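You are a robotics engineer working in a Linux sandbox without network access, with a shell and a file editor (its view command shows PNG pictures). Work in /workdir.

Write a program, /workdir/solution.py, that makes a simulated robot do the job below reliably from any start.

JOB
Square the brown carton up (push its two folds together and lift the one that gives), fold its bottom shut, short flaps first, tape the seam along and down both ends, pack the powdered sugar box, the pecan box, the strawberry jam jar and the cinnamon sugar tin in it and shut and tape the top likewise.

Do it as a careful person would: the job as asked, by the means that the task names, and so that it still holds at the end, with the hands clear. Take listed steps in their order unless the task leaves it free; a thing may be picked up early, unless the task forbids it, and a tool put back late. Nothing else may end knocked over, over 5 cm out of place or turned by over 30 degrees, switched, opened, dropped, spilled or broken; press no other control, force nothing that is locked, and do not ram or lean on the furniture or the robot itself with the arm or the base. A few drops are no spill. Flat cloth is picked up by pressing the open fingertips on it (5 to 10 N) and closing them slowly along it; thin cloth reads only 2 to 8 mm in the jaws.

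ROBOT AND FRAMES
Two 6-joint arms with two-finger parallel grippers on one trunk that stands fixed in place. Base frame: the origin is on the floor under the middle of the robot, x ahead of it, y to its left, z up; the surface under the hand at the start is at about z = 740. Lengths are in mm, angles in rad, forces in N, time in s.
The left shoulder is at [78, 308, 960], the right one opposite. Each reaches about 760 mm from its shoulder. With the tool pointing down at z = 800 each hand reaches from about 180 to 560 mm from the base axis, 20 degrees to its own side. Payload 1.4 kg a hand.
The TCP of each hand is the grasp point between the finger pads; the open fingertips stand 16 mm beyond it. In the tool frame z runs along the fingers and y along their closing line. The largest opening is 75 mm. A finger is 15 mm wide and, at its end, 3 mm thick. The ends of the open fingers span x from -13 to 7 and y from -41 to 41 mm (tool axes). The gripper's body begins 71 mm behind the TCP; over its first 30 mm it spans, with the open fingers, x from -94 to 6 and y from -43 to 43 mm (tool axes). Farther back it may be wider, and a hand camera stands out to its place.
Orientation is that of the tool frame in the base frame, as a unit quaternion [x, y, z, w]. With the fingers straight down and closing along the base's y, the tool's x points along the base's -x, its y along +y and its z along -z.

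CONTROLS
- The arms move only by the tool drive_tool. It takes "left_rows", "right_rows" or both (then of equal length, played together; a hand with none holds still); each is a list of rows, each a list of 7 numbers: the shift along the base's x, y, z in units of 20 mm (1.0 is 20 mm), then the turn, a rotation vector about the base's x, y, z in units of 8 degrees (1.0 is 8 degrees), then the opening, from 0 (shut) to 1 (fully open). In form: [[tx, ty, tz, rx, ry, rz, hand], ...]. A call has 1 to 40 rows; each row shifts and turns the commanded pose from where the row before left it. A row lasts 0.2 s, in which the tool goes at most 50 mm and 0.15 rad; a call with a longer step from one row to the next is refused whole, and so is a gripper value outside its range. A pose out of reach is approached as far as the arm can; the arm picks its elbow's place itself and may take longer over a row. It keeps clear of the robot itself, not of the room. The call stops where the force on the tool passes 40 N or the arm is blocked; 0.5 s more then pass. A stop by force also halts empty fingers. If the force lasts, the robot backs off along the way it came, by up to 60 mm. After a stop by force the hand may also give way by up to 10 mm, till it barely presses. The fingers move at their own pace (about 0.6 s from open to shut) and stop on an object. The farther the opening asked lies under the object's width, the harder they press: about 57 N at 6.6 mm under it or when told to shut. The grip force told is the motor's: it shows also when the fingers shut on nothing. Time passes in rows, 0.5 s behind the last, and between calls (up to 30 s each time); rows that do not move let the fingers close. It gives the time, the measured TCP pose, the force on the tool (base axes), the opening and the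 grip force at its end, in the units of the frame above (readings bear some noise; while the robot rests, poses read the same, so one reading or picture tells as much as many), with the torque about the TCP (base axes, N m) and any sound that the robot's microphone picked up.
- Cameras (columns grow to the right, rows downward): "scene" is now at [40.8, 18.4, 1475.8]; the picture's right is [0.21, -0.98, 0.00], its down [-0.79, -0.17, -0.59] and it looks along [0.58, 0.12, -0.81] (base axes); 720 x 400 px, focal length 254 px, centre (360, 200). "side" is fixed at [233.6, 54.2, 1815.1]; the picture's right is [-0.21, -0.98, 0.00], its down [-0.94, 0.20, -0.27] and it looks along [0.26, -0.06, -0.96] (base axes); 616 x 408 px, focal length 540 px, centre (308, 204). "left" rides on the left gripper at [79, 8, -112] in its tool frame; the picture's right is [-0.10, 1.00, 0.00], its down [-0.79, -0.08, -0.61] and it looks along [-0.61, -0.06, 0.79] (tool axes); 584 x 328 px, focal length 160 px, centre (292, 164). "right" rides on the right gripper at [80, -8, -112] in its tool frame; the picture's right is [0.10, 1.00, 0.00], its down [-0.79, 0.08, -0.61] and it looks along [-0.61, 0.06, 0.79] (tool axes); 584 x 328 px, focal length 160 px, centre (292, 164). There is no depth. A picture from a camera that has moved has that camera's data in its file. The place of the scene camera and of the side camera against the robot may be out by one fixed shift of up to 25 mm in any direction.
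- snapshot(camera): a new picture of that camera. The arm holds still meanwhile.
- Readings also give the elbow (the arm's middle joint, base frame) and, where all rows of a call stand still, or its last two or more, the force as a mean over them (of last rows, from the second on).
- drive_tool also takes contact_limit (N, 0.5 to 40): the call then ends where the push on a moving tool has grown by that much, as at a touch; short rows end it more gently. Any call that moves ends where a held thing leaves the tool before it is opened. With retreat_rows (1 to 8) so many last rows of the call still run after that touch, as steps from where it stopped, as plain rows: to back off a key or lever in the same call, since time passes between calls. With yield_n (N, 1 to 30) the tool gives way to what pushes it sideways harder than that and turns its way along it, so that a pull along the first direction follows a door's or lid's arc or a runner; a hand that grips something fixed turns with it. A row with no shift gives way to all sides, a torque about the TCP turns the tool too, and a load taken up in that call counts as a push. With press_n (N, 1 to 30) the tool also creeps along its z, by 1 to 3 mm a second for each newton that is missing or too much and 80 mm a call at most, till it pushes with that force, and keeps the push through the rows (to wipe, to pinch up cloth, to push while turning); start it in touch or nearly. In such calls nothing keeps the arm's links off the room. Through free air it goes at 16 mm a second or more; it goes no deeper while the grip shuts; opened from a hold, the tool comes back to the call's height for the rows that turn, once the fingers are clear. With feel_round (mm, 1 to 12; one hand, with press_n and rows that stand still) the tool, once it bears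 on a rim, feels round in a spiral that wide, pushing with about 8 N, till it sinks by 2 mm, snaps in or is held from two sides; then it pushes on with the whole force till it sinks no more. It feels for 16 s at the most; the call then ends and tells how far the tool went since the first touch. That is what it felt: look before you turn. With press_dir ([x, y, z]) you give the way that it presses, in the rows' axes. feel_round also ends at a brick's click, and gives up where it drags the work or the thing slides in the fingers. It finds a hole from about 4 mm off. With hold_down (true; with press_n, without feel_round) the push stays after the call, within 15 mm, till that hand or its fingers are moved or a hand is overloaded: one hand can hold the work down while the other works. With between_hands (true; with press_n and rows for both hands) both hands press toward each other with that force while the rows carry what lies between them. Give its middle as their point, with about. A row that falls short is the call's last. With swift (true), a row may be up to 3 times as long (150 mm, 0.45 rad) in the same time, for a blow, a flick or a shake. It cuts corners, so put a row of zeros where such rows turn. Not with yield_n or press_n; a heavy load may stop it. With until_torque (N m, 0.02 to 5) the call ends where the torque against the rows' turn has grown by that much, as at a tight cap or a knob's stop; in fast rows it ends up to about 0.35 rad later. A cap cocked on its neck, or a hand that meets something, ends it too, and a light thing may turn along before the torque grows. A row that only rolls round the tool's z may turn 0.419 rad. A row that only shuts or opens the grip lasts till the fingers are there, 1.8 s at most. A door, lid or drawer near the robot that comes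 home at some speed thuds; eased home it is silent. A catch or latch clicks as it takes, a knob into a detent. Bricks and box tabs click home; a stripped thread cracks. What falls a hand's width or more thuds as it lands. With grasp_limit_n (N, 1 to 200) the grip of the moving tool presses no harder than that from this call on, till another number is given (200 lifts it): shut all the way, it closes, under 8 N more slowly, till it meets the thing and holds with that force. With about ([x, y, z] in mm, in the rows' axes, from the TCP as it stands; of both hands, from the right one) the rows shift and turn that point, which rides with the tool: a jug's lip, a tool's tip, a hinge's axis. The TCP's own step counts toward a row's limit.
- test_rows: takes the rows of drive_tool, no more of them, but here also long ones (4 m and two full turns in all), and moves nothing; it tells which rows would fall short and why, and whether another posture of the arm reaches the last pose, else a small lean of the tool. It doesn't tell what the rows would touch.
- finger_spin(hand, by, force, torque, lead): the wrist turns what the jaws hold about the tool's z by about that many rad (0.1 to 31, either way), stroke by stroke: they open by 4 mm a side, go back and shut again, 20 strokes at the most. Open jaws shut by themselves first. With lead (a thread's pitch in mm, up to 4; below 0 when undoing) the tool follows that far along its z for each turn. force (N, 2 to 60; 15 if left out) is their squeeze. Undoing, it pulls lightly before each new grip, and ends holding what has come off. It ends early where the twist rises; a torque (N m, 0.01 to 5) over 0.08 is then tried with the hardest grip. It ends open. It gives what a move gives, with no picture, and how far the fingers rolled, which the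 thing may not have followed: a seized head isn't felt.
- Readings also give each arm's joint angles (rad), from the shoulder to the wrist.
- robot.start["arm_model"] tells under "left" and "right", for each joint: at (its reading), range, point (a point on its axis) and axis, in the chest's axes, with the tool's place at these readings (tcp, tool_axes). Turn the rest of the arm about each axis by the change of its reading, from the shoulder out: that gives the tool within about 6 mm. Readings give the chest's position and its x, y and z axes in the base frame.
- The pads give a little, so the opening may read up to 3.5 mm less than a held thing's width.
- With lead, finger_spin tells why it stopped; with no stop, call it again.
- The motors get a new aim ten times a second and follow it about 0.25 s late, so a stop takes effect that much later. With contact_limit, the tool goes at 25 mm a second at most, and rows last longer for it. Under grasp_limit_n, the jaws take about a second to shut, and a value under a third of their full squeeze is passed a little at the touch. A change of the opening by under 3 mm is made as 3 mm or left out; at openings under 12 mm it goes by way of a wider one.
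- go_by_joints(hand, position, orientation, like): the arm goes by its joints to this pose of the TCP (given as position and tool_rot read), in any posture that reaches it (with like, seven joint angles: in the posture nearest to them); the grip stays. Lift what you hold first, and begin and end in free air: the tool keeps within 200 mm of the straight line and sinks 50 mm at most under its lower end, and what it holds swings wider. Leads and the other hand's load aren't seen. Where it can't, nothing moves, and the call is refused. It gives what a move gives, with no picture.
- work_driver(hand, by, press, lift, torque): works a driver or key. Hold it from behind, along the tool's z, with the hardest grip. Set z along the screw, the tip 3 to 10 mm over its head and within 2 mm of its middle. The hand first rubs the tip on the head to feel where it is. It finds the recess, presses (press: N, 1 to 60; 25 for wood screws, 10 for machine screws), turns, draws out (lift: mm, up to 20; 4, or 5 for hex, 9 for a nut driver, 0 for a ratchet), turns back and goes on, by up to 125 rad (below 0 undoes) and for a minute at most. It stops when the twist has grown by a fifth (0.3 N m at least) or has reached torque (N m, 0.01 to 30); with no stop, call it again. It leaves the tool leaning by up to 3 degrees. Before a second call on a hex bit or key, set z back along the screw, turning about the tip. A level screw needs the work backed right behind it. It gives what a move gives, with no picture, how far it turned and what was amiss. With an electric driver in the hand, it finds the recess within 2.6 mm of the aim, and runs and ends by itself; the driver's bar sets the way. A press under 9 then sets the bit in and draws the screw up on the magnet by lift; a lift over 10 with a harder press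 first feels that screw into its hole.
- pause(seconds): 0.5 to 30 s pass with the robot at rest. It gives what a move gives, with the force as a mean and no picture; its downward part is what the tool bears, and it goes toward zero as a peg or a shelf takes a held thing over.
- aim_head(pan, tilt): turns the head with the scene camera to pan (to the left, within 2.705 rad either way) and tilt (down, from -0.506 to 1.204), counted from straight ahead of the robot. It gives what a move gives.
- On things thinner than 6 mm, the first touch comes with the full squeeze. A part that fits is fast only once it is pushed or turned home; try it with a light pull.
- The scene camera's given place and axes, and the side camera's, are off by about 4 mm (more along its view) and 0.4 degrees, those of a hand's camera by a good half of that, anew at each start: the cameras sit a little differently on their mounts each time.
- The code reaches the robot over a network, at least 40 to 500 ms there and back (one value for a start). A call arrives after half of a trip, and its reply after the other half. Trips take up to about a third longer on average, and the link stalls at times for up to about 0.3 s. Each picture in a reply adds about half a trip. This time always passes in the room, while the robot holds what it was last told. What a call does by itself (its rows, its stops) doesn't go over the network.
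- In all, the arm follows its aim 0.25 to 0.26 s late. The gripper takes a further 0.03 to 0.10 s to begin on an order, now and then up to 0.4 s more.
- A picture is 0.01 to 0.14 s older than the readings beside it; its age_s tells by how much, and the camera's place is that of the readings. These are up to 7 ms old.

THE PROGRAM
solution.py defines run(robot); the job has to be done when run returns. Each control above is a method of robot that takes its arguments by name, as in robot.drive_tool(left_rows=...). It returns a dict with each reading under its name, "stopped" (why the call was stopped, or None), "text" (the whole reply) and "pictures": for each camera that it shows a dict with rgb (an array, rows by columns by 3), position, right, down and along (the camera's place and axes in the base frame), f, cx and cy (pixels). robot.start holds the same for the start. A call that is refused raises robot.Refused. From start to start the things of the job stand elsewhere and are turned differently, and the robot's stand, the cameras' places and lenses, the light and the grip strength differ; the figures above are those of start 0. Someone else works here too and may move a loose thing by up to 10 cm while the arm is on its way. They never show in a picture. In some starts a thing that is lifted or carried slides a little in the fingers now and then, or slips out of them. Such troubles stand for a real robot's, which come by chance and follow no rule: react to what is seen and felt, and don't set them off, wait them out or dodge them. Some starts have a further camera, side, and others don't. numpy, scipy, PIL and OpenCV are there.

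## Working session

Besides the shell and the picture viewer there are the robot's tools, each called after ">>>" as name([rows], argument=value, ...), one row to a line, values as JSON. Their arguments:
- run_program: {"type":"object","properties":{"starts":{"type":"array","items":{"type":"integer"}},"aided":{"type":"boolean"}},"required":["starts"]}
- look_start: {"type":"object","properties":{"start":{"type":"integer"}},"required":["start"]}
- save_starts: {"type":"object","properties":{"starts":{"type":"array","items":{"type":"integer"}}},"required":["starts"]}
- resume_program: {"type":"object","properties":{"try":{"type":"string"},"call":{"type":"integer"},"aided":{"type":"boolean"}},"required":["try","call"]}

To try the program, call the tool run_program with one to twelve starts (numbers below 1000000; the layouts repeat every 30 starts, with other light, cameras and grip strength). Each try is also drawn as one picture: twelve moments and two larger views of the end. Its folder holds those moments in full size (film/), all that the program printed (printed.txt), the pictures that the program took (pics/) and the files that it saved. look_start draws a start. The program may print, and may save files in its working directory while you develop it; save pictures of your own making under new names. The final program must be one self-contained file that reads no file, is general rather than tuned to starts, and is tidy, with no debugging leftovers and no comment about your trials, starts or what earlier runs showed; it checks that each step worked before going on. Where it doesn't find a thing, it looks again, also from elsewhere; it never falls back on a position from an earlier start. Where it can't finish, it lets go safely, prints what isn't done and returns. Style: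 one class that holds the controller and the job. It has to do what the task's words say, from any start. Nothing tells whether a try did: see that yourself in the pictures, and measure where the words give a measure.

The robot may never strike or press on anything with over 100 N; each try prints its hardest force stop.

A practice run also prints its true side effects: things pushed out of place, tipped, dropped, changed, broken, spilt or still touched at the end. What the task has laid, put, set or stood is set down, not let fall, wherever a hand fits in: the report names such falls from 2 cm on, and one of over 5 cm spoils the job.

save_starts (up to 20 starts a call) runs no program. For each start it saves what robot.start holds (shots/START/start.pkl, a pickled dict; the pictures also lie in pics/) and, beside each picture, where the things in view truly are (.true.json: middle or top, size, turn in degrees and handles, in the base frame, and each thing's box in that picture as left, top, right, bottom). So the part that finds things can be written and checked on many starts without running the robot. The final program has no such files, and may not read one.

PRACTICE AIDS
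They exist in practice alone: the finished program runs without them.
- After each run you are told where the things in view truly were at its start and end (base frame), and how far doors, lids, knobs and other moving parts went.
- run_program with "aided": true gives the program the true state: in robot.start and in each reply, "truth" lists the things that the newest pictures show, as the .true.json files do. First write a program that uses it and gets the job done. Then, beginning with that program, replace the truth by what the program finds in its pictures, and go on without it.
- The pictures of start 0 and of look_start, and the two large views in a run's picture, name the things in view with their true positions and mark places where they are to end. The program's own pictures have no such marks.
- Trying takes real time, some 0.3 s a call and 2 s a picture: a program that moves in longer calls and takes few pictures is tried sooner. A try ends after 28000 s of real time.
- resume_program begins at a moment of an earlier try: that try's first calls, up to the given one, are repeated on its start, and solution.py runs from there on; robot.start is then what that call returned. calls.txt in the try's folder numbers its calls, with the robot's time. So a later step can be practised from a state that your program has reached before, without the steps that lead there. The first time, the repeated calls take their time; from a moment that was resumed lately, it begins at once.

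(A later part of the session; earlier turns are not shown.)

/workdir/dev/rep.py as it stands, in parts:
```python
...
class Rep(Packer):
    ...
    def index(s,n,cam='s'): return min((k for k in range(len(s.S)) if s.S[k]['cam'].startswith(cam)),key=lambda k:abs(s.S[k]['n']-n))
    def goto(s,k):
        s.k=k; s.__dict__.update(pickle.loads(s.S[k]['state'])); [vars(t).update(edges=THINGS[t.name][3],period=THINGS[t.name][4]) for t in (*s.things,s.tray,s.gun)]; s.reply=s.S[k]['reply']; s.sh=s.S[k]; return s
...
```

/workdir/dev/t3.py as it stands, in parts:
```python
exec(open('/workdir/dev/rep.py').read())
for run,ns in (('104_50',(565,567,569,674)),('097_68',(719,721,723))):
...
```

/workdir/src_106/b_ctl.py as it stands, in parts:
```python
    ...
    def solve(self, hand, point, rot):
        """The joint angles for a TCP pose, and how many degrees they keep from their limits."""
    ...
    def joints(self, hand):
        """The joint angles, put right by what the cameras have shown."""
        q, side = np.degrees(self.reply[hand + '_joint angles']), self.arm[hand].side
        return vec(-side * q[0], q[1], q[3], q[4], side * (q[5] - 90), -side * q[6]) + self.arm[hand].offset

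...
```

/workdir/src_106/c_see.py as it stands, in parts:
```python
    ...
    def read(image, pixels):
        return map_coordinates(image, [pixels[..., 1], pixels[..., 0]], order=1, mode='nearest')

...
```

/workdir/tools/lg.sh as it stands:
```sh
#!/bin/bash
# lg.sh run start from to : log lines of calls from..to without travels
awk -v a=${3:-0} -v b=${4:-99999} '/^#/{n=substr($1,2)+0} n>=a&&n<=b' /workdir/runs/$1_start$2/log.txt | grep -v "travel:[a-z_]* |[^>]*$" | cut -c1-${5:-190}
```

View /workdir/view/a.png

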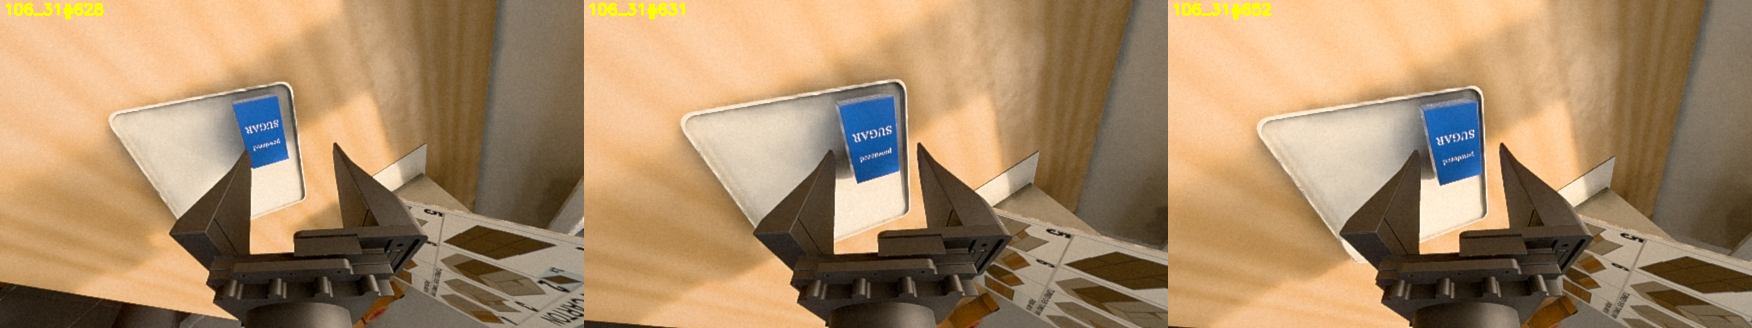

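```bash
cd /workdir; tools/lg.sh 106 31 693 705 150 | sed 's/| c.*//' ; echo; tools/lg.sh 106 75 567 683 190 | grep -v "^  #.*look s[0-9]* err\|pick:5\|stow:[47] "| cut -c1-175
```

```text
#693 pick:17 l(-289,475,98) e(2,5,13) F(1,1,-3) w16 sugar(-278,460,22) h4,36 
!! TROUBLE the left hand has lost what it held
#695 let_go:withdraw l(-120,92,171) e(100,33,-9) F(-4,-1,3) w0 sugar(-278,460,22) h4,36 
== find the carton again 5 (call 696)
  #697 look s59 err(8,9,0,-1) n=-2/-0 f=1/-1
== pack the things 12 (call 697)
  #698 find s powde False (-318,-264,0)
  #700 find s powde True (-438,-413,28)
   chosen powdered sugar box (236,-154,740) right None of 1
#703 pick:5 r(-147,-130,85) e(1,-2,0) F(1,0,-2) w72 sugar(-278,460,22) h4,36 
  #705 look_at powde r54/35 d(-2,2,-2) (-429,-411,27)

  #574 look_at cinna r73/45 d(1,-2,-1) (7,1,0)
  #579 look_at cinna r71/66 d(0,0,7) (13,3,0)
#580 pick:10 r(-205,82,2) e(-5,22,-26) F(0,3,14) w75 tin(-207,59,20) h0,40 | c 441,-230,58 yaw -58 th 89 
#584 pick:12 r(-201,95,18) e(-1,36,-10) F(0,-2,0) w33 tin(-204,56,20) h0,40 | c 441,-230,58 yaw -58 th 89 
!! TROUBLE the fingers have missed the cinnamon sugar tin
#585 withdraw:11 r(-202,111,36) e(-1,16,18) F(0,-2,-6) w53 tin(-204,55,20) h0,40 | c 441,-230,58 yaw -58 th 89 
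#586 let_go:withdraw r(-202,117,91) e(-3,45,-38) F(0,1,-6) w53 tin(-204,55,20) h0,40 | c 441,-230,58 yaw -58 th 89   >>right hand out of reach, approached as far as the arm ca
#587 travel:park tin(-204,55,20) h0,40 | c 441,-230,58 yaw -58 th 89   >>right hand out of reach, approached as far as the arm can: row 1 (row 1: joint 4 at its end (1 is at t
== find the carton again 0 (call 588)
== pack the things 8 (call 589)
   chosen cinnamon sugar tin (395,-24,740) right None of 1
  #596 look_at cinna r70/50 d(-3,7,-15) (8,1,0)
  #601 look_at cinna r69/46 d(8,3,-12) (9,0,0)
#602 pick:10 r(-194,64,45) e(0,0,16) F(0,1,-1) w75 tin(-203,56,20) h0,40 | c 441,-230,58 yaw -58 th 89 
#606 pick:12 r(-191,59,31) e(4,-4,2) F(-1,0,1) w54 tin(-203,52,20) h0,40 | c 441,-230,58 yaw -58 th 89 
#607 pick:17 r(-191,61,117) e(4,-3,28) F(0,2,-2) w54 tin(-204,55,105) h84,42 | c 441,-230,58 yaw -58 th 89 
  #616 look s63 r55 r(63,10,211)d(1,2,1) err(3,8,0,-1) 
#618 stow:9 r(56,-23,72) e(7,2,28) F(-1,2,3) w54 tin(44,-30,62) h41,42 | c 439,-230,58 yaw -58 th 89 
#619 stow:9 r(55,-35,69) e(6,-1,25) F(-2,2,3) w54 tin(44,-43,60) h36,48 | c 432,-234,58 yaw -57 th 89 
#620 stow:9 r(52,-30,66) e(3,-5,22) F(-1,2,4) w54 tin(41,-39,57) h35,44 | c 431,-234,58 yaw -57 th 89 
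#621 stow:17 r(52,-28,65) e(3,-4,21) F(-1,2,4) w66 tin(41,-39,28) h7,41 | c 429,-236,58 yaw -57 th 89 
#622 stow:18 r(50,-3,239) e(1,-3,24) F(2,4,-2) w66 tin(41,-39,28) h7,41 | c 429,-236,58 yaw -57 th 89 
== fold the short top flaps 0 (call 622)
  #629 look s52 r58 r(-119,-23,212)d(-1,-3,4) err(4,7,1,-1) 
  #635 look s54 r56 r(-114,-23,213)d(1,-1,3) err(4,8,0,-1) 
#637 fold_short:4 r(-120,-34,184) e(-1,-4,16) F(-1,3,-5) w75 | c 429,-236,58 yaw -57 th 89 
#638 fold_short:6 r(-88,-40,179) e(-1,-10,16) F(-1,4,-12) w74 | c 430,-240,58 yaw -56 th 89 rT=14
#639 fold_short:6 r(-49,-40,153) e(8,-10,13) F(-2,3,-15) w74 | c 430,-240,58 yaw -56 th 89 rT=55
#640 fold_short:6 r(-42,-39,127) e(4,-9,20) F(-1,2,-12) w75 | c 430,-240,58 yaw -56 th 89 rT=81
#641 fold_short:11 r(-66,-38,87) e(7,-8,26) F(-1,2,-7) w33 | c 429,-240,58 yaw -56 th 89 rT=134
#642 fold_short:12 r(-46,-35,114) e(4,-5,27) F(0,2,-7) w54 | c 430,-240,58 yaw -57 th 89 rT=95
#643 fold_short:13 r(-56,-33,230) e(1,-3,25) F(-2,4,-10) w75 | c 430,-240,58 yaw -57 th 89 rT=70
  #645 look s63 r59 r(-62,-32,227)d(-2,0,-3) err(4,8,1,-1) l=73/70
== fold the short top flaps 1 (call 645)
  #652 look s65 r63 r(114,-33,204)d(2,-3,4) err(4,8,1,-1) 
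#654 fold_short:4 r(114,-30,181) e(-4,0,14) F(2,1,-2) w75 | c 430,-240,58 yaw -57 th 89 rT=70
#655 fold_short:6 r(88,-37,178) e(0,-7,16) F(-2,1,-3) w75 | c 424,-234,58 yaw -58 th 89 lT=10 rT=70
#656 fold_short:6 r(48,-36,150) e(-8,-6,11) F(-1,1,-6) w75 | c 424,-234,58 yaw -58 th 89 lT=52 rT=70
#657 fold_short:6 r(42,-37,128) e(-4,-7,20) F(1,2,-11) w75 | c 423,-234,58 yaw -58 th 89 lT=77 rT=70
#658 fold_short:11 r(66,-36,89) e(-6,-6,28) F(1,1,-10) w34 | c 425,-237,58 yaw -57 th 89 lT=130 rT=70
#659 fold_short:12 r(48,-34,112) e(-2,-4,26) F(0,1,-10) w54 | c 425,-237,58 yaw -57 th 89 lT=94 rT=70
#660 fold_short:13 r(60,-35,230) e(4,-5,25) F(0,2,0) w75 | c 425,-236,58 yaw -57 th 89 lT=68 rT=70
  #662 look s65 r59 r(67,-31,230)d(0,1,0) err(4,8,0,-1) r=72/68
== fold the long top flaps 0 (call 662)
  #671 look s64 l76 r63 l(-151,71,161)d(-3,-2,-1) r(5,-29,204)d(1,-2,2) err(4,8,0,-1) 
#673 pinch_long:4 l(-88,74,164) e(-2,2,-1) F(4,0,-1) w45 | c 425,-236,58 yaw -57 th 89 lT=68 rT=70
#674 pinch_flap:1 l(-87,73,164) e(-2,1,-1) F(1,0,0) w3 | c 427,-233,58 yaw -59 th 89 lT=68 rT=70
#675 fold_long:4 r(-2,-42,127) e(-2,-7,18) F(1,3,-12) w75 | c 427,-233,58 yaw -59 th 89 lT=79 rT=80
#676 roll_long:5 l(-87,50,161) e(-2,3,2) F(-2,-1,-2) w3 | c 426,-235,59 yaw -59 th 90 bT=20 lT=80 rT=81
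#677 roll_long:5 l(-83,35,167) e(2,0,17) F(-7,-1,-1) w6 | c 422,-241,63 yaw -61 th 90 up[0,100,9] bT=25 lT=82 rT=83
#678 roll_long:8 l(-83,69,169) e(2,2,4) F(-4,-1,1) w3 | c 431,-237,59 yaw -58 th 90 bT=5 lT=81 rT=84
!! TROUBLE a long flap has jammed on the short ones
#679 let_go:withdraw r(1,-69,259) e(2,-2,27) F(1,4,-17) w75 | c 431,-237,60 yaw -57 th 90 bT=5 lT=68 rT=70
#680 withdraw:11 l(-84,71,168) e(-1,0,-2) F(0,0,0) w23 | c 430,-236,58 yaw -58 th 90 bT=8 lT=67 rT=70
#681 let_go:withdraw l(-182,68,193) e(1,0,3) F(-2,0,1) w23 | c 430,-236,58 yaw -58 th 90 bT=8 lT=67 rT=70
== find the carton again 1 (call 683)
== fold the short top flaps 2 (call 684)
  #691 look s60 r55 r(-124,-35,225)d(-3,-1,-2) err(4,8,1,-1) 
```

```bash
cd /workdir; awk '/^#/{n=substr($1,2)+0} n>=547&&n<=590' runs/106_start75/log.txt | sed 's/| c [^>]*//' | cut -c1-330; sed -n '585,590p' runs/106_start75/calls.txt | cut -c1-300; grep -c "out of reach" runs/10[36]_*/log.txt
```

```text
#547 stow:18 r(-50,1,218) e(-1,1,3) F(1,0,0) w61 jar(-44,-26,30) h7,45 
== pack the things 6 (call 547)
   chosen cinnamon sugar tin (512,129,744) left (390,-18,740) of 1
#551 pick:5 l(-268,239,95) e(1,-3,2) F(0,1,-7) w75 tin(-267,235,24) h4,40 
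  #554 look_at cinna l71/52 d(4,2,0) (2,7,0)
#555 pick:5 l(-270,242,55) e(1,1,0) F(0,0,0) w75 tin(-267,235,24) h4,40 
  #556 look_at cinna l69/53 d(0,0,1) (2,6,0)
#557 pick:10 l(-271,241,34) e(0,1,1) F(0,0,0) w75 tin(-267,235,24) h4,40 
#558 pick:12 l(-272,239,30) e(-1,-1,-3) F(0,0,1) w54 tin(-266,236,24) h4,40 
#559 pick:17 l(-273,240,94) e(-2,-1,1) F(1,0,-1) w54 tin(-266,237,85) h65,40 
#561 relay:4 l(-209,58,43) e(2,-3,0) F(0,0,1) w54 tin(-207,59,38) h17,41 
#564 relay:6 l(-210,60,25) e(0,-1,-1) F(0,0,0) w54 tin(-207,59,20) h0,40 
#565 relay:9 l(-210,61,25) e(0,0,-1) F(0,0,1) w75 tin(-207,59,20) h0,40 
#566 relay:10 l(-213,60,89) e(-2,-1,0) F(0,0,3) w75 tin(-207,59,20) h0,40 
== pack the things 7 (call 567)
   chosen cinnamon sugar tin (397,-18,740) right None of 1
#570 pick:5 r(-206,66,88) e(-4,0,-1) F(2,0,-3) w75 tin(-207,59,20) h0,40 
  #574 look_at cinna r73/45 d(1,-2,-1) (7,1,0)
#575 pick:5 r(-208,92,14) e(-5,34,-36) F(0,-2,-4) w75 tin(-207,59,20) h0,40 
  #579 look_at cinna r71/66 d(0,0,7) (13,3,0)
#580 pick:10 r(-205,82,2) e(-5,22,-26) F(0,3,14) w75 tin(-207,59,20) h0,40 
#584 pick:12 r(-201,95,18) e(-1,36,-10) F(0,-2,0) w33 tin(-204,56,20) h0,40 
!! TROUBLE the fingers have missed the cinnamon sugar tin
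#585 withdraw:11 r(-202,111,36) e(-1,16,18) F(0,-2,-6) w53 tin(-204,55,20) h0,40 
#586 let_go:withdraw r(-202,117,91) e(-3,45,-38) F(0,1,-6) w53 tin(-204,55,20) h0,40 >>right hand out of reach, approached as far as the arm can: row 11 (row 11: joint 4 at its end (1 is at the shoulder); short by 11.0 mm and 0.017 rad)
#587 travel:park tin(-204,55,20) h0,40 >>right hand out of reach, approached as far as the arm can: row 1 (row 1: joint 4 at its end (1 is at the shoulder); short by 7.0 mm and 0.017 rad)
== find the carton again 0 (call 588)
  #589 look s65 err(3,8,1,-1) n=2/-0 f=-1/-2
== pack the things 8 (call 589)
   chosen cinnamon sugar tin (395,-24,740) right None of 1
585 1105.5 s drive_tool
586 1108.3 s drive_tool
587 1109.3 s drive_tool
588 1113.3 s drive_tool
589 1113.4 s snapshot
590 1114.1 s snapshot
runs/103_start50/log.txt:0
runs/103_start53/log.txt:0
runs/103_start55/log.txt:0
runs/103_start57/log.txt:0
runs/103_start58/log.txt:0
runs/103_start59/log.txt:0
runs/103_start63/log.txt:0
runs/103_start76/log.txt:0
runs/103_start86/log.txt:0
runs/103_start92/log.txt:0
runs/106_start31/log.txt:0
runs/106_start37/log.txt:0
runs/106_start40/log.txt:0
runs/106_start41/log.txt:2
runs/106_start42/log.txt:2
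runs/106_start49/log.txt:0
runs/106_start50/log.txt:0
runs/106_start68/log.txt:0
runs/106_start75/log.txt:2
runs/106_start87/log.txt:0
```

```bash
cd /workdir; cat > dev/t4.py <<'E'
exec(open('/workdir/dev/rep.py').read())
np.set_printoptions(precision=1,suppress=True,linewidth=200)
for run,ns in (('106_75',(574,579,596,601,616)),('106_42',(660,665,682,686))):
  P=Rep(run)
  for n in ns:
    P.goto(P.index(n,'r')); a=P.arm['right']
    print(P.sh['n'],'read',P.joints('right')-a.offset,'aim',a.q-a.offset,'cmd',P.solve('right',*a.command)[0],'trim',a.trim,'raw3',np.degrees(P.reply['right_joint angles'][2]).round(1))
E
python3 dev/t4.py; tools/lg.sh 106 42 652 672 170| sed 's/| c [^>]*//'; tools/lg.sh 106 41 691 701 300| sed 's/| c [^>]*//'
```

```text
574 read [ 50.3  50.7  67.3  69.6 -13.4 -71.5] aim [ 50.2  50.2  67.7  69.2 -13.5 -71.8] cmd [ 50.6  51.6  68.6  67.9 -12.5 -70.9] trim [0. 0. 0. 0. 0. 0.] raw3 0.0
579 read [40.  82.4 17.5 88.4 -0.4 -2.5] aim [ 40.   82.9  13.4 100.   -0.4  -2.6] cmd [39.6 80.3 18.3 87.3  0.6 -3.6] trim [ 0.   0.   3.5 -3.4  0.  -0.2] raw3 0.0
596 read [ 50.   48.6  69.7  69.5 -12.1 -71.5] aim [ 49.9  48.8  70.1  68.2 -13.5 -71.7] cmd [ 51.1  54.2  67.4  66.9 -12.5 -68.9] trim [ 0.9  4.  -1.6  0.   0.   1.9] raw3 0.0
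601 read [ 49.6  51.5  73.7  62.2 -13.5 -72.2] aim [ 49.6  51.7  73.9  61.4 -13.5 -72. ] cmd [ 50.   57.2  70.3  60.1 -15.8 -70.8] trim [ 0.8  4.  -2.6  0.  -1.3  0.3] raw3 0.0
616 read [  13.4   19.1   90.4   59.6  -12.  -109.8] aim [  14.7   19.2   94.    58.7  -11.8 -110.2] cmd [  14.4   21.6   94.8   53.   -15.1 -107.1] trim [ 0.   1.5  0.  -4.  -1.8  2.2] raw3 0.0
648 read [ 2.2 23.9 87.1 73.2 16.9 65. ] aim [ 2.2 24.  87.5 73.  17.  64.3] cmd [ 1.9 25.  85.6 74.4 18.6 65.2] trim [ 0.   0.  -0.6  0.   0.   0. ] raw3 0.0
648 read [ 2.2 23.9 87.1 73.2 16.9 65. ] aim [ 2.2 24.  87.5 73.  17.  64.3] cmd [ 1.9 25.  85.6 74.4 18.6 65.2] trim [ 0.   0.  -0.6  0.   0.   0. ] raw3 0.0
648 read [ 2.2 23.9 87.1 73.2 16.9 65. ] aim [ 2.2 24.  87.5 73.  17.  64.3] cmd [ 1.9 25.  85.6 74.4 18.6 65.2] trim [ 0.   0.  -0.6  0.   0.   0. ] raw3 0.0
648 read [ 2.2 23.9 87.1 73.2 16.9 65. ] aim [ 2.2 24.  87.5 73.  17.  64.3] cmd [ 1.9 25.  85.6 74.4 18.6 65.2] trim [ 0.   0.  -0.6  0.   0.   0. ] raw3 0.0
#652 stow:18 r(-52,-1,216) e(-3,-1,1) F(1,-1,3) w61 jar(-61,-27,30) h8,45 
== pack the things 6 (call 652)
   chosen cinnamon sugar tin (462,60,744) left (368,-18,740) of 1
#656 pick:5 l(-241,184,93) e(5,-3,0) F(-1,1,-6) w75 tin(-248,183,24) h4,40 
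  #660 look_at cinna l70/52 d(-3,7,3) (6,1,0)
#661 pick:5 l(-244,190,59) e(3,2,4) F(0,0,-5) w75 tin(-248,183,24) h4,40 
  #665 look_at cinna l72/49 d(1,-2,5) (6,-2,0)
#666 pick:10 l(-241,188,34) e(3,1,1) F(0,0,-6) w75 tin(-248,183,24) h4,40 
#670 pick:12 l(-224,194,50) e(20,7,17) F(-1,0,-10) w31 tin(-256,189,24) h4,40 
!! TROUBLE the fingers have missed the cinnamon sugar tin
#671 withdraw:11 l(-209,200,62) e(15,6,13) F(0,0,-9) w51 tin(-257,188,24) h4,40 
#672 let_go:withdraw l(-218,196,98) e(16,8,-65) F(1,0,1) w51 tin(-257,188,24) h4,40 >>left hand out of reach, approached as far as the arm
== find the carton again 1 (call 673)
  #674 look s62 err(7,4,0,0) n=3/0 f=-1/-1
== pack the things 7 (call 674)
   chosen cinnamon sugar tin (462,71,744) left (368,-18,740) of 1
#694 pick:5 r(-211,30,82) e(-5,0,-7) F(2,0,-3) w75 tin(-217,21,20) h0,40 
  #698 look_at cinna r70/51 d(1,-3,7) (15,-6,0)
#699 pick:5 r(-210,28,77) e(-4,0,26) F(27,-30,-95) w75 tin(-217,21,20) h0,40 >>right hand out of reach, approached as far as the arm can: row 13 (row 13: joint 4 at its end (1 is at the shoulder); short by 8.0 mm and 0.07 rad)
!! TROUBLE a pose is out of reach
#700 let_go:withdraw r(-249,97,132) e(-32,85,-40) F(-1,1,3) w75 tin(-217,21,20) h0,40 
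== find the carton again 2 (call 701)
  #702 look s64 err(10,6,0,-1) n=-0/-0 f=0/-1
== pack the things 9 (call 702)
   chosen cinnamon sugar tin (378,-13,740) right None of 1
```

```bash
cd /workdir; grep -l "out of reach" runs/*/log.txt | tr '\n' ' '; cat > dev/t4.py <<'E'
exec(open('/workdir/dev/rep.py').read())
np.set_printoptions(precision=1,suppress=True,linewidth=200)
for run,h,ns in (('106_42','left',(660,665,682,686,700)),('106_41','right',(698,710,720))):
  P=Rep(run)
  for n in ns:
    P.goto(P.index(n,h[0])); a=P.arm[h]
    print(P.sh['n'],'read',P.joints(h)-a.offset,'aim',a.q-a.offset,'cmd',P.solve(h,*a.command)[0],'trim',a.trim)
E
python3 dev/t4.py; tools/lg.sh 106 42 675 700 330| sed 's/| c [^>]*//'
```

```text
runs/074_start4/log.txt runs/075_start10/log.txt runs/075_start3/log.txt runs/078_start3/log.txt runs/079_start3/log.txt runs/080_start0/log.txt runs/082_start0/log.txt runs/084_start0/log.txt runs/087_start0/log.txt runs/090_start1/log.txt runs/090_start16/log.txt runs/090_start24/log.txt runs/090_start9/log.txt runs/092_start46/log.txt runs/092_start51/log.txt runs/092_start56/log.txt runs/094_start41/log.txt runs/094_start54/log.txt runs/095_start34/log.txt runs/095_start37/log.txt runs/100_start76/log.txt runs/106_start41/log.txt runs/106_start42/log.txt runs/106_start75/log.txt 660 read [-32.1  61.5  41.8  78.6  -3.8  26.5] aim [-32.2  61.3  41.8  78.2  -3.6  26.5] cmd [-31.5  57.9  44.5  76.3  -4.6  27.3] trim [ 0.3 -1.   1.8 -0.7  0.   0. ]
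665 read [-32.1  62.6  47.   70.7  -3.6  26.5] aim [-31.9  62.4  49.2  69.6  -3.7  26.8] cmd [-32.2  59.6  48.2  70.8  -2.7  25.9] trim [ 0.  -0.4  0.   0.   0.   0. ]
680 read [-28.8  61.2  42.2  77.9  -3.   -1.4] aim [-28.7  61.3  42.1  77.8  -3.7  -1.2] cmd [-27.5  64.3  44.7  74.4  -5.7   0.2] trim [ 0.8  1.6  1.6 -2.2 -1.   0.5]
685 read [-28.3  62.8  48.9  70.4  -3.4  -0.7] aim [-28.2  62.4  49.4  69.4  -3.7  -0.8] cmd [-27.2  66.7  48.2  68.1  -5.9   0.7] trim [ 0.7  2.8 -0.2  0.  -1.2  0.6]
699 read [-28.9  61.2  42.3  77.6  -3.5  -1.3] aim [-28.7  61.2  42.6  77.4  -3.7  -1.2] cmd [-28.4  64.9  40.   78.8  -2.5  -2.3] trim [ 0.   2.3 -1.6  0.2  0.2 -0.2]
698 read [ 53.   47.8  72.7  66.6 -14.2 -65.2] aim [ 53.   47.8  72.5  66.9 -14.  -65.4] cmd [ 52.2  44.6  75.3  65.1 -15.  -66.3] trim [-0.4 -1.   1.9 -0.6  0.   0. ]
708 read [ 52.9  47.4  73.   66.5 -13.9 -65.7] aim [ 52.9  47.8  72.6  66.9 -14.  -65.4] cmd [ 52.4  43.4  75.1  64.3 -13.  -68.1] trim [-0.2 -2.2  1.6 -1.3  0.  -1.9]
713 read [ 52.1  50.4  75.1  59.7 -14.1 -64.7] aim [ 52.1  50.7  76.3  60.  -14.  -66.2] cmd [ 52.4  46.6  75.4  57.7 -15.  -67.1] trim [ 0.  -1.9  0.  -1.   0.   0. ]
#677 pick:5 l(-251,197,113) e(3,-2,20) F(0,1,-12) w75 tin(-256,195,24) h4,40 
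  #680 look_at cinna l69/51 d(-1,4,-16) (6,3,0)
#681 pick:5 l(-258,202,67) e(-2,0,12) F(1,0,-3) w75 tin(-256,195,24) h4,40 
  #685 look_at cinna l71/49 d(-2,0,-10) (8,2,0)
#686 pick:10 l(-255,201,48) e(-1,-1,15) F(0,0,-2) w75 tin(-256,195,24) h4,40 
#690 pick:12 l(-237,212,63) e(16,9,30) F(-1,0,-11) w27 tin(-256,195,24) h4,40 
!! TROUBLE the fingers have missed the cinnamon sugar tin
#691 withdraw:11 l(-231,216,87) e(6,4,24) F(1,0,-10) w47 tin(-256,195,24) h4,40 
#692 let_go:withdraw l(-225,220,148) e(28,17,-40) F(1,0,2) w47 tin(-256,195,24) h4,40 >>left hand out of reach, approached as far as the arm can: row 9 (row 9: joint 4 at its end (1 is at the shoulder); short by 12.0 mm and 0.017 rad)
== find the carton again 2 (call 693)
  #694 look s63 err(7,4,0,0) n=3/0 f=-1/-1
== pack the things 8 (call 694)
   chosen cinnamon sugar tin (461,70,744) left (368,-18,740) of 1
#697 pick:5 l(-254,194,105) e(1,-4,12) F(0,1,1) w75 tin(-256,194,24) h4,40 
  #699 look_at cinna l65/53 d(2,0,-8) (6,4,0)
#700 pick:5 l(-264,199,58) e(-7,-2,3) F(1,0,4) w75 tin(-256,194,24) h4,40 
  #703 look_at cinna l71/52 d(6,-4,-2) (7,2,0)
```

```bash
cd /workdir; ls; wc -l src/*.py; cat src/b_ctl.py
```

```text
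dev
pics
runs
shots
solution.py
src
src_090
src_091
src_092
src_093
src_094
src_095
src_096
src_097
src_100
src_103
src_106
start0
tools
view
   257 src/a_head.py
   364 src/b_ctl.py
   252 src/c_see.py
   315 src/c_things.py
   342 src/d_open.py
   164 src/e_flaps.py
   198 src/f_tape.py
    96 src/g_flip.py
   152 src/h_pack.py
    90 src/z_main.py
  2230 total

    # ------------------------------------------------------------------ the arms' model

    def solve(self, hand, point, rot):
        """The joint angles for a TCP pose, and how many degrees they keep from their limits."""
        wrist = point - rot @ vec(44, 0, 166.3) - self.arm[hand].base
        yaw = atan2(wrist[1], wrist[0])
        local = rot_z(-yaw) @ rot @ FLANGE.T
        swing = math.degrees(math.asin(np.clip(local[1, 0], -1, 1)))
        pitch = wrap(atan2(-local[2, 0], local[0, 0]) - 60) + 60
        rest = rot_z(-swing) @ rot_y(-pitch) @ local
        out = math.hypot(wrist[0], wrist[1]) - 20 - 74 * cos(pitch)
        up = wrist[2] + 74 * sin(pitch)
        span, upper, fore = math.hypot(out, up), 264, 252.3
        bend = math.degrees(math.acos(np.clip(
            (span ** 2 - upper ** 2 - fore ** 2) / (2 * upper * fore), -1, 1)))
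        shoulder = atan2(out, up) - atan2(fore * sin(bend), upper + fore * cos(bend))
        elbow = bend + 13.76
        q = vec(yaw, shoulder, elbow, pitch + 90 - shoulder - elbow, swing,
                atan2(rest[2, 1], rest[1, 1]))
        stretch = bend - 10 - max(0, span - upper - fore)
        motors = q - self.arm[hand].offset
        return q, min((motors - LOW).min(), (HIGH - motors).min(), stretch / 2, 160 - elbow)

    def forward(self, hand, q):
        """The TCP pose for these joint angles, with each joint's place and axis."""
        place, rot, places, axes = self.arm[hand].base, LEVEL, [], []
        chain = ((rot_z, 2, 0, (20, 0, 0)), (rot_y, 1, 0, (0, 0, 264)),
                 (rot_y, 1, -90, (245, 0, 60)), (rot_y, 1, 0, (74, 0, 0)),
                 (rot_z, 2, 0, (0, 0, 0)), (rot_x, 0, 0, (166.3, 0, -44)))
        for angle, (about, axis, zero, link) in zip(q, chain):
            places.append(place)
            axes.append(rot[:, axis])
            rot = rot @ about(angle + zero)
            place = place + rot @ link
        return place, rot @ FLANGE, np.array(places), np.array(axes)

    def torques(self, hand, q, force, at):
        """The joint torques (N m) that push with a force at a point of the tool."""
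        point, rot, places, axes = self.forward(hand, q)
        return np.cross(axes, point + rot @ at - places) @ force / 1000

    def lag(self, hand, q, torque):
        """How far each joint trails its command for friction, and how far it sags."""
        point, rot, places, axes = self.forward(hand, q)
        middles = [*(places[1:4] + places[2:5]) / 2, point + rot @ vec(-40, 0, -115)]
        masses = (1.3, 1., .5, 1.)
        lever = np.zeros(6)
        for j in (1, 2, 3):
            arm = sum(m * (c - places[j]) for m, c in zip(masses[j - 1:], middles[j - 1:]))
            lever[j] = np.cross(arm, -UP) @ axes[j] / 1000
        friction = vec(.33, .77, .26, 1.23, 1, .89)
        friction += vec(0, .95, 1.45, 2.25, 0, 0) * np.abs(lever - torque / 9.8)
        return friction, vec(0, -.35 * lever[1], -.1, 0, 0, 0)

    # ------------------------------------------------------------------ moving

    def call(self, control, **arguments):
        reply = getattr(self.robot, control)(**arguments)
        if 'left_position' in reply:
            self.reply = reply
        return reply

    def reading(self, hand):
        """The TCP pose as the motors tell it."""
        return (vec(*self.reply[hand + '_position']),
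                Rotation.from_quat(self.reply[hand + '_tool_rot']).as_matrix())

    def joints(self, hand):
        """The joint angles, put right by what the cameras have shown."""
        q, side = np.degrees(self.reply[hand + '_joint angles']), self.arm[hand].side
        return vec(-side * q[0], q[1], q[3], q[4], side * (q[5] - 90), -side * q[6]) + self.arm[hand].offset

    def pose(self, hand):
        """The TCP pose as it truly is."""
        point, rot = self.forward(hand, self.joints(hand))[:2]
        return point + self.arm[hand].bias, rot

    def width(self, hand):
        return self.reply[hand + '_grip_width']

    def where(self, hand):
        """Where the hand's working point has got to."""
        point, rot = self.pose(hand)
        return point + rot @ self.arm[hand].at

    def aim(self, hand):
        """The waypoint that the hand was last sent to."""
        arm = self.arm[hand]
        point, rot = self.forward(hand, arm.q)[:2]
        return way(point + rot @ arm.at + arm.bias, rot, arm.at, arm.grip, arm.force)

    def take_over(self, hand):
        """Goes on from where the hand is, as the robot does after a stop."""
        arm = self.arm[hand]
        arm.q, arm.command, arm.force = self.joints(hand), self.reading(hand), ZERO
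        arm.slack, arm.push, arm.trim = np.zeros(6), np.zeros(6), np.zeros(6)

    def posture(self, hand, w):
        return self.solve(hand, w.point - w.rot @ w.at - self.arm[hand].bias, w.rot)

    def leg(self, hand, start, end, shares, by_joints):
        """Joint angles along a straight leg, or along one that is straight in the joints."""
        first, last = self.posture(hand, start)[0], self.posture(hand, end)[0]
        if by_joints:
            return [first + (last - first) * u for u in shares]
        origin = start.point + start.rot @ (end.at - start.at)
        turn = turn_of(end.rot @ start.rot.T)
        return [self.posture(hand, way(origin + (end.point - origin) * u,
                                       turned(turn * u) @ start.rot, end.at))[0] for u in shares]

    def go(self, pace=25, rows=1, rest=1, by_joints=False, squeeze=None, **ways):
        """Takes each named hand through its waypoints, in step; pace is in mm a row."""
        ways = {hand: w if isinstance(w, list) else [w] for hand, w in ways.items()}
        now = {hand: self.aim(hand) for hand in ways}
        plan = {hand: [] for hand in ways}
        for k in range(max(map(len, ways.values()))):
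            goal, count = {}, rows
            for hand, stops in ways.items():
                w, old = stops[min(k, len(stops) - 1)], now[hand]
                given = {key: value for key, value in vars(w).items() if value is not None}
                goal[hand] = new = Record(**{**vars(old), **given})
                if w.point is None:
                    new.at = old.at
                poses = [self.forward(hand, q)[:2] for q in
                         self.leg(hand, old, new, np.linspace(0, 1, 5), by_joints)]
                for (p0, r0), (p1, r1) in zip(poses, poses[1:]):
                    count = max(count, 4 * np.linalg.norm(p1 - p0) / pace,
                                4 * np.linalg.norm(turn_of(r1 @ r0.T)) / min(7, 2.5 + pace / 8))
                count = max(count, np.linalg.norm(new.force - old.force) / 2.5)
            count = math.ceil(count - 1e-3)
            shares = np.arange(1, count + 1) / count
            for hand, new in goal.items():
                old = now[hand]
                plan[hand] += [(q, new.grip, old.force + (new.force - old.force) * u, new.at)
                               for q, u in zip(self.leg(hand, old, new, shares, by_joints), shares)]
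            now = goal
        self.play(plan, rest, squeeze)

    def row(self, hand, q, grip, force, at):
        """One row toward these joint angles, leading them by friction, sag and the wanted push."""
        arm = self.arm[hand]
        torque = self.torques(hand, q, force, at)
        if arm.weight:
            torque = torque + self.torques(hand, q, UP * arm.weight[0], arm.weight[1])
        push = np.degrees(torque / STIFFNESS)
        if force.any():
            lead = self.forward(hand, q + 1.15 * push)[0] - self.forward(hand, q)[0]
            push = push * min(1, FARTHEST_LEAD / np.linalg.norm(lead))
        arm.slack = np.clip(arm.slack + (q - arm.q + .3 * (push - arm.push)) / .12, -1, 1)
        arm.trim = arm.trim * np.exp(-np.abs(q - arm.q) / 2)
        arm.q, arm.push, arm.grip, arm.force, arm.at = q, push, grip, force, at
        friction, sag = self.lag(hand, q, torque)
        wanted = q - arm.offset + arm.slack * friction + sag + arm.trim + push
        point, rot = self.forward(hand, np.clip(wanted, LOWEST_AIM, HIGH - .5))[:2]
        shift, turn = point - arm.command[0], turn_of(rot @ arm.command[1].T)
        share = min(1, 49 / (np.linalg.norm(shift) + 1e-9), 8.4 / (np.linalg.norm(turn) + 1e-9))
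        arm.command = arm.command[0] + shift * share, turned(turn * share) @ arm.command[1]
        return [*map(float, shift * share / 20), *map(float, turn * share / 8), float(grip / OPEN)]

    def play(self, plan, rest, squeeze):
        """Sends a plan in calls of 40 rows at most. A flap that slips off a finger is no stop."""
        plan = {hand: steps + steps[-1:] * rest for hand, steps in plan.items()}
        limit = {} if squeeze is None else {'grasp_limit_n': squeeze}
        total, sent, slips = len(next(iter(plan.values()))), 0, 0
        while sent < total:
            rows = {hand + '_rows': [self.row(hand, *step) for step in steps[sent:sent + 40]]
                    for hand, steps in plan.items()}
            stop = self.call('drive_tool', **rows, **limit)['stopped'] or ''
            lost = [hand for hand in HANDS if self.arm[hand].cargo and self.width(hand) < 12]
            if 'left the tool' in stop and slips < 3 and not lost:
                sent += int(stop.split('row')[1].split()[0].strip(':,')) - 1
                for hand in HANDS:
                    arm = self.arm[hand]
                    arm.command = self.reading(hand)
                    steps = plan.get(hand, [(arm.q, arm.grip, arm.force, arm.at)] * total)
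                    plan[hand] = steps[:sent] + steps[sent:sent + 1] * 2 + steps[sent:]
                total, slips = total + 2, slips + 1
            elif stop or 'out of reach' in self.reply['text']:
                for hand in HANDS if stop else plan:
                    self.take_over(hand)
                raise Trouble(stop.split('(the')[0] or 'a pose is out of reach')
            elif lost:
                raise Trouble(f'the {lost[0]} hand has lost what it held')
            else:
                sent += 40

    def settle(self, *hands):
        """Trims the command of hands in free air till they read what was asked."""
        for _ in range(3):
            plan = {}
            for hand in hands:
                arm = self.arm[hand]
                error = np.clip(arm.q, LOWEST_AIM + arm.offset + .5, HIGH + arm.offset - 1) - self.joints(hand)
                miss = np.linalg.norm(self.where(hand) - self.aim(hand).point)
                if miss > 2 or np.abs(error).max() > .7:
                    large, ahead = np.abs(error) > .15, error * arm.slack > .9 * np.abs(error)
                    arm.trim = np.where(large, np.where(ahead, np.clip(arm.trim + error, -4, 4), 0), arm.trim)
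                    arm.slack = np.where(large, np.sign(error), arm.slack)
                    plan[hand] = [(arm.q, arm.grip, arm.force, arm.at)]
            if not plan:
                return
            self.play(plan, 2, None)

    def step(self, hand, shift, pace=15, **changes):
        self.go(pace, **{hand: moved(self.aim(hand), shift, **changes)})

    # ------------------------------------------------------------------ keeping clear

    def shape(self, hand, grip):
        """The hand as boxes and as points on them, in the tool's axes."""
        half = round(grip / 6) * 3
        if (hand, half) not in self.shapes:
            rail, lens = 65 - half * .58, 8 * self.arm[hand].side
            parts = [((-94, -rail, -101), (6, rail, -71)), ((-77, -33, -200), (-11, 33, -101)),
                     ((-11, lens - 6, -140), (70, lens + 6, -118)),
                     ((70, lens - 14, -136), (103, lens + 14, -103))]
            points = [point for part in parts for point in edge_points(*block(ZERO, LEVEL, *part))]
            for side, back in product((1, -1), (0, 10, 20, 32, 45, 59, 73, 87)):
                wide, thick = 13 + .93 * max(0, back - 5), half + 3 + .2 * back
                points += [(x, side * thick, 16 - back) for x in np.linspace(-wide, 7, 3)]
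                if back in (20, 45, 87):
                    parts.append(((-wide, side * half, 16 - back), (7, side * thick, 16 - back * .4)))
            self.shapes[hand, half] = parts, np.array(points)
        return self.shapes[hand, half]

    def hand_blocks(self, hand, w=None, cargo=True):
        """A hand and its forearm as an obstacle, where it is or at a waypoint."""
        w = w or self.aim(hand)
        point = w.point - w.rot @ w.at
        blocks = [block(point, w.rot, *part) for part in self.shape(hand, w.grip or 0)[0]]
        places, axes = self.forward(hand, self.posture(hand, w)[0])[2:]
        for a, b in (places[2:4], places[3:5], (places[4] + axes[4] * 45, places[4] + axes[4] * 78)):
            blocks.append(block(a, frame(b - a, vec(.01, .02, 1)), (-42, -42, -20),
                                (42, 42, np.linalg.norm(b - a) + 20)))
        return blocks + [(point + w.rot @ middle, w.rot @ axes, half)
                         for middle, axes, half in self.arm[hand].cargo if cargo]

    def load(self, hand, blocks=(), weight=None):
        """Notes what the hand now carries: boxes of the room, and their weight with its point."""
        w, arm = self.aim(hand), self.arm[hand]
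        point = w.point - w.rot @ w.at
        arm.cargo = [((middle - point) @ w.rot, w.rot.T @ axes, half) for middle, axes, half in blocks]
        arm.outline = [edge_points(*part) for part in arm.cargo]
        arm.weight = weight and (weight[0], (weight[1] - point) @ w.rot)

    @staticmethod
    def thing_block(thing):
        return block(thing.foot, rot_z(thing.yaw), thing.size * vec(-.5, -.5, 0), thing.size * vec(.5, .5, 1))

    def room(self, carton=True, but=None):
        """What stands about, as boxes: table, leaflet, trunk, tray, things, tape gun and carton."""
        blocks = [block(ZERO, LEVEL, (self.edge, -900, 600), (1200, 900, TABLE)),
                  block(vec(self.edge + 400, 0, TABLE), rot_y(12), (0, -560, 0), (300, 200, 320)),
                  block(ZERO, LEVEL, (-200, -480, 925), (176, 480, 950))]
        blocks += [self.thing_block(thing) for thing in (self.tray, *self.things)
                   if thing is not but and not thing.held and not thing.done]
        if self.gun is not but and not self.gun.held:
            blocks += [block(self.gun.foot, rot_z(self.gun.yaw), *part) for part in GUN_PARTS]
        return blocks + (self.carton_blocks() if carton else [])

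    @staticmethod
    def gaps(points, blocks):
        """Each point's distance from the nearest box, below 0 inside."""
        middles, axes, halves = map(np.array, zip(*blocks))
        out = np.abs((points[None] - middles[:, None]) @ axes) - halves[:, None]
        return (np.linalg.norm(np.maximum(out, 0), axis=2) + np.minimum(out.max(2), 0)).min(0)

    def clearance(self, hand, q, grip, blocks, bare=0, cargo=True):
        """The least gap between arm and boxes, or hand and upper arm, but for so many mm of the fingertips."""
        point, rot, places, axes = self.forward(hand, q)
        points = self.shape(hand, grip)[1]
        points = np.vstack([points[points[:, 2] <= 16 - bare], *self.arm[hand].outline * cargo])
        points = point + self.arm[hand].bias + points @ rot.T
        links = np.vstack([np.linspace(places[2], places[3], 7), places[4] + axes[4] * 62])
        gaps, upper = self.gaps(np.vstack([points, links]), blocks), unit(places[2] - places[1])
        beside = points - places[1] - np.clip((points - places[1]) @ upper, 0, 264)[:, None] * upper
        return min(gaps[:-8].min(), (gaps[-8:] - (42, 40, 37, 33, 29, 25, 22, 36)).min(),
                   np.linalg.norm(beside, axis=1).min() - 55)

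    def rate(self, hand, ways, blocks=None, bare=25, floor=-1e9):
        """How well a hand can take these waypoints: the least of its reach and its clearance."""
        postures = [self.posture(hand, w) for w in ways]
        worth = min(1.5 * margin for _, margin in postures)
        for w, (q, _) in zip(ways, postures):
            if worth > floor and w.force is not None:
                led = q - self.arm[hand].offset + np.degrees(self.torques(hand, q, w.force, w.at) / STIFFNESS)
                worth = min(worth, 3 * (led - LOW).min() + 6, 3 * (HIGH - led).min() + 6)
            if worth > floor and blocks:
                worth = min(worth, self.clearance(hand, q, w.grip or 0, blocks, bare, False))
        return worth

    def choose(self, hand, options, blocks=None, bare=25, enough=20):
        """The first option (name, waypoints) that rates well enough, else the best, with its rate."""
        best = (-1e9, None, None)
        for name, ways in options:
            worth = self.rate(hand, ways, blocks, bare, best[0])
            if worth > best[0]:
                best = (worth, name, ways)
                if worth >= enough:
                    break
        return best

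    def travel(self, hand, goal, pace=40):
        """Goes to a waypoint in free air, round whatever is in the way."""
        self.arm[hand].bias = ZERO
        blocks = self.room() + self.hand_blocks(HANDS[hand == 'left'])
        start = self.aim(hand)
        goal = moved(goal, force=ZERO, grip=start.grip if goal.grip is None else goal.grip)
        first, (last, margin) = self.posture(hand, start)[0], self.posture(hand, goal)
        if margin < -15:
            raise Trouble(f'the {hand} hand cannot reach where it has to go')
        ends = [self.clearance(hand, q, goal.grip, blocks) for q in (first, last)]

        def raised(q, by):
            """The arm drawn up and in at its shoulder and elbow."""
            return q + vec(0, -by, -.2 * by, .2 * by, 0, 0)

        middle, best = (first + last) / 2, (-1e9, None)
        routes = [[]] + [[raised(middle, by)] for by in (8, 16, 26)]
        for by in (6, 14, 24):
            routes += [[raised(first, by)], [raised(last, by)], [raised(first, by), raised(last, by)],
                       [raised(first, by), raised(middle, by + 10), raised(last, by)]]
        for route in routes:
            stops = [first, *route, last]
            path = np.vstack([np.linspace(a, b, 2 + int(np.abs(b - a).max() / 6))
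                              for a, b in zip(stops, stops[1:])])
            points = np.array([self.forward(hand, q)[0] for q in path])
            worth = 0
            for q, point in zip(path, points):
                wanted = min(30, *(gap + .25 * np.linalg.norm(point - end) - 1
                                   for gap, end in zip(ends, points[[0, -1]])))
                worth = min(worth, self.clearance(hand, q, goal.grip, blocks) - wanted)
                if worth < best[0]:
                    break
            if worth > best[0]:
                best = (worth, route)
            if worth >= 0:
                break
        vias = [way(*self.forward(hand, q)[:2], grip=goal.grip, force=ZERO) for q in best[1]]
        self.go(pace, by_joints=True, **{hand: vias + [goal]})

    def aside(self, hand):
        """A place for a hand out of the scene camera's view of the work."""
        side = self.arm[hand].side
        return way(vec(330, 440 * side, 990), tool(20 * side, 20, 180 + 20 * side))

    def park(self, *hands):
        for hand in hands:
            if np.linalg.norm(self.aim(hand).point - self.aside(hand).point) > 30:
                self.travel(hand, self.aside(hand))

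    def flee(self, hand):
        """Has the robot find its own way aside for an empty hand that is stuck close to its trunk."""
        goal = self.aside(hand)
        if not self.arm[hand].cargo and np.linalg.norm(self.where(hand) - goal.point) > 60:
            self.call('go_by_joints', hand=hand, position=goal.point.tolist(),
                      orientation=Rotation.from_matrix(goal.rot).as_quat().tolist())
            self.take_over(hand)

    def let_go(self, **shifts):
        """Ends all pushing where these hands are, and draws them off by the given shifts."""
        here = {hand: changed(self.aim(hand), point=self.where(hand), force=ZERO) for hand in shifts}
        self.go(12, **{hand: [w, moved(w, shifts[hand] / 5), moved(w, shifts[hand])] for hand, w in here.items()})
```

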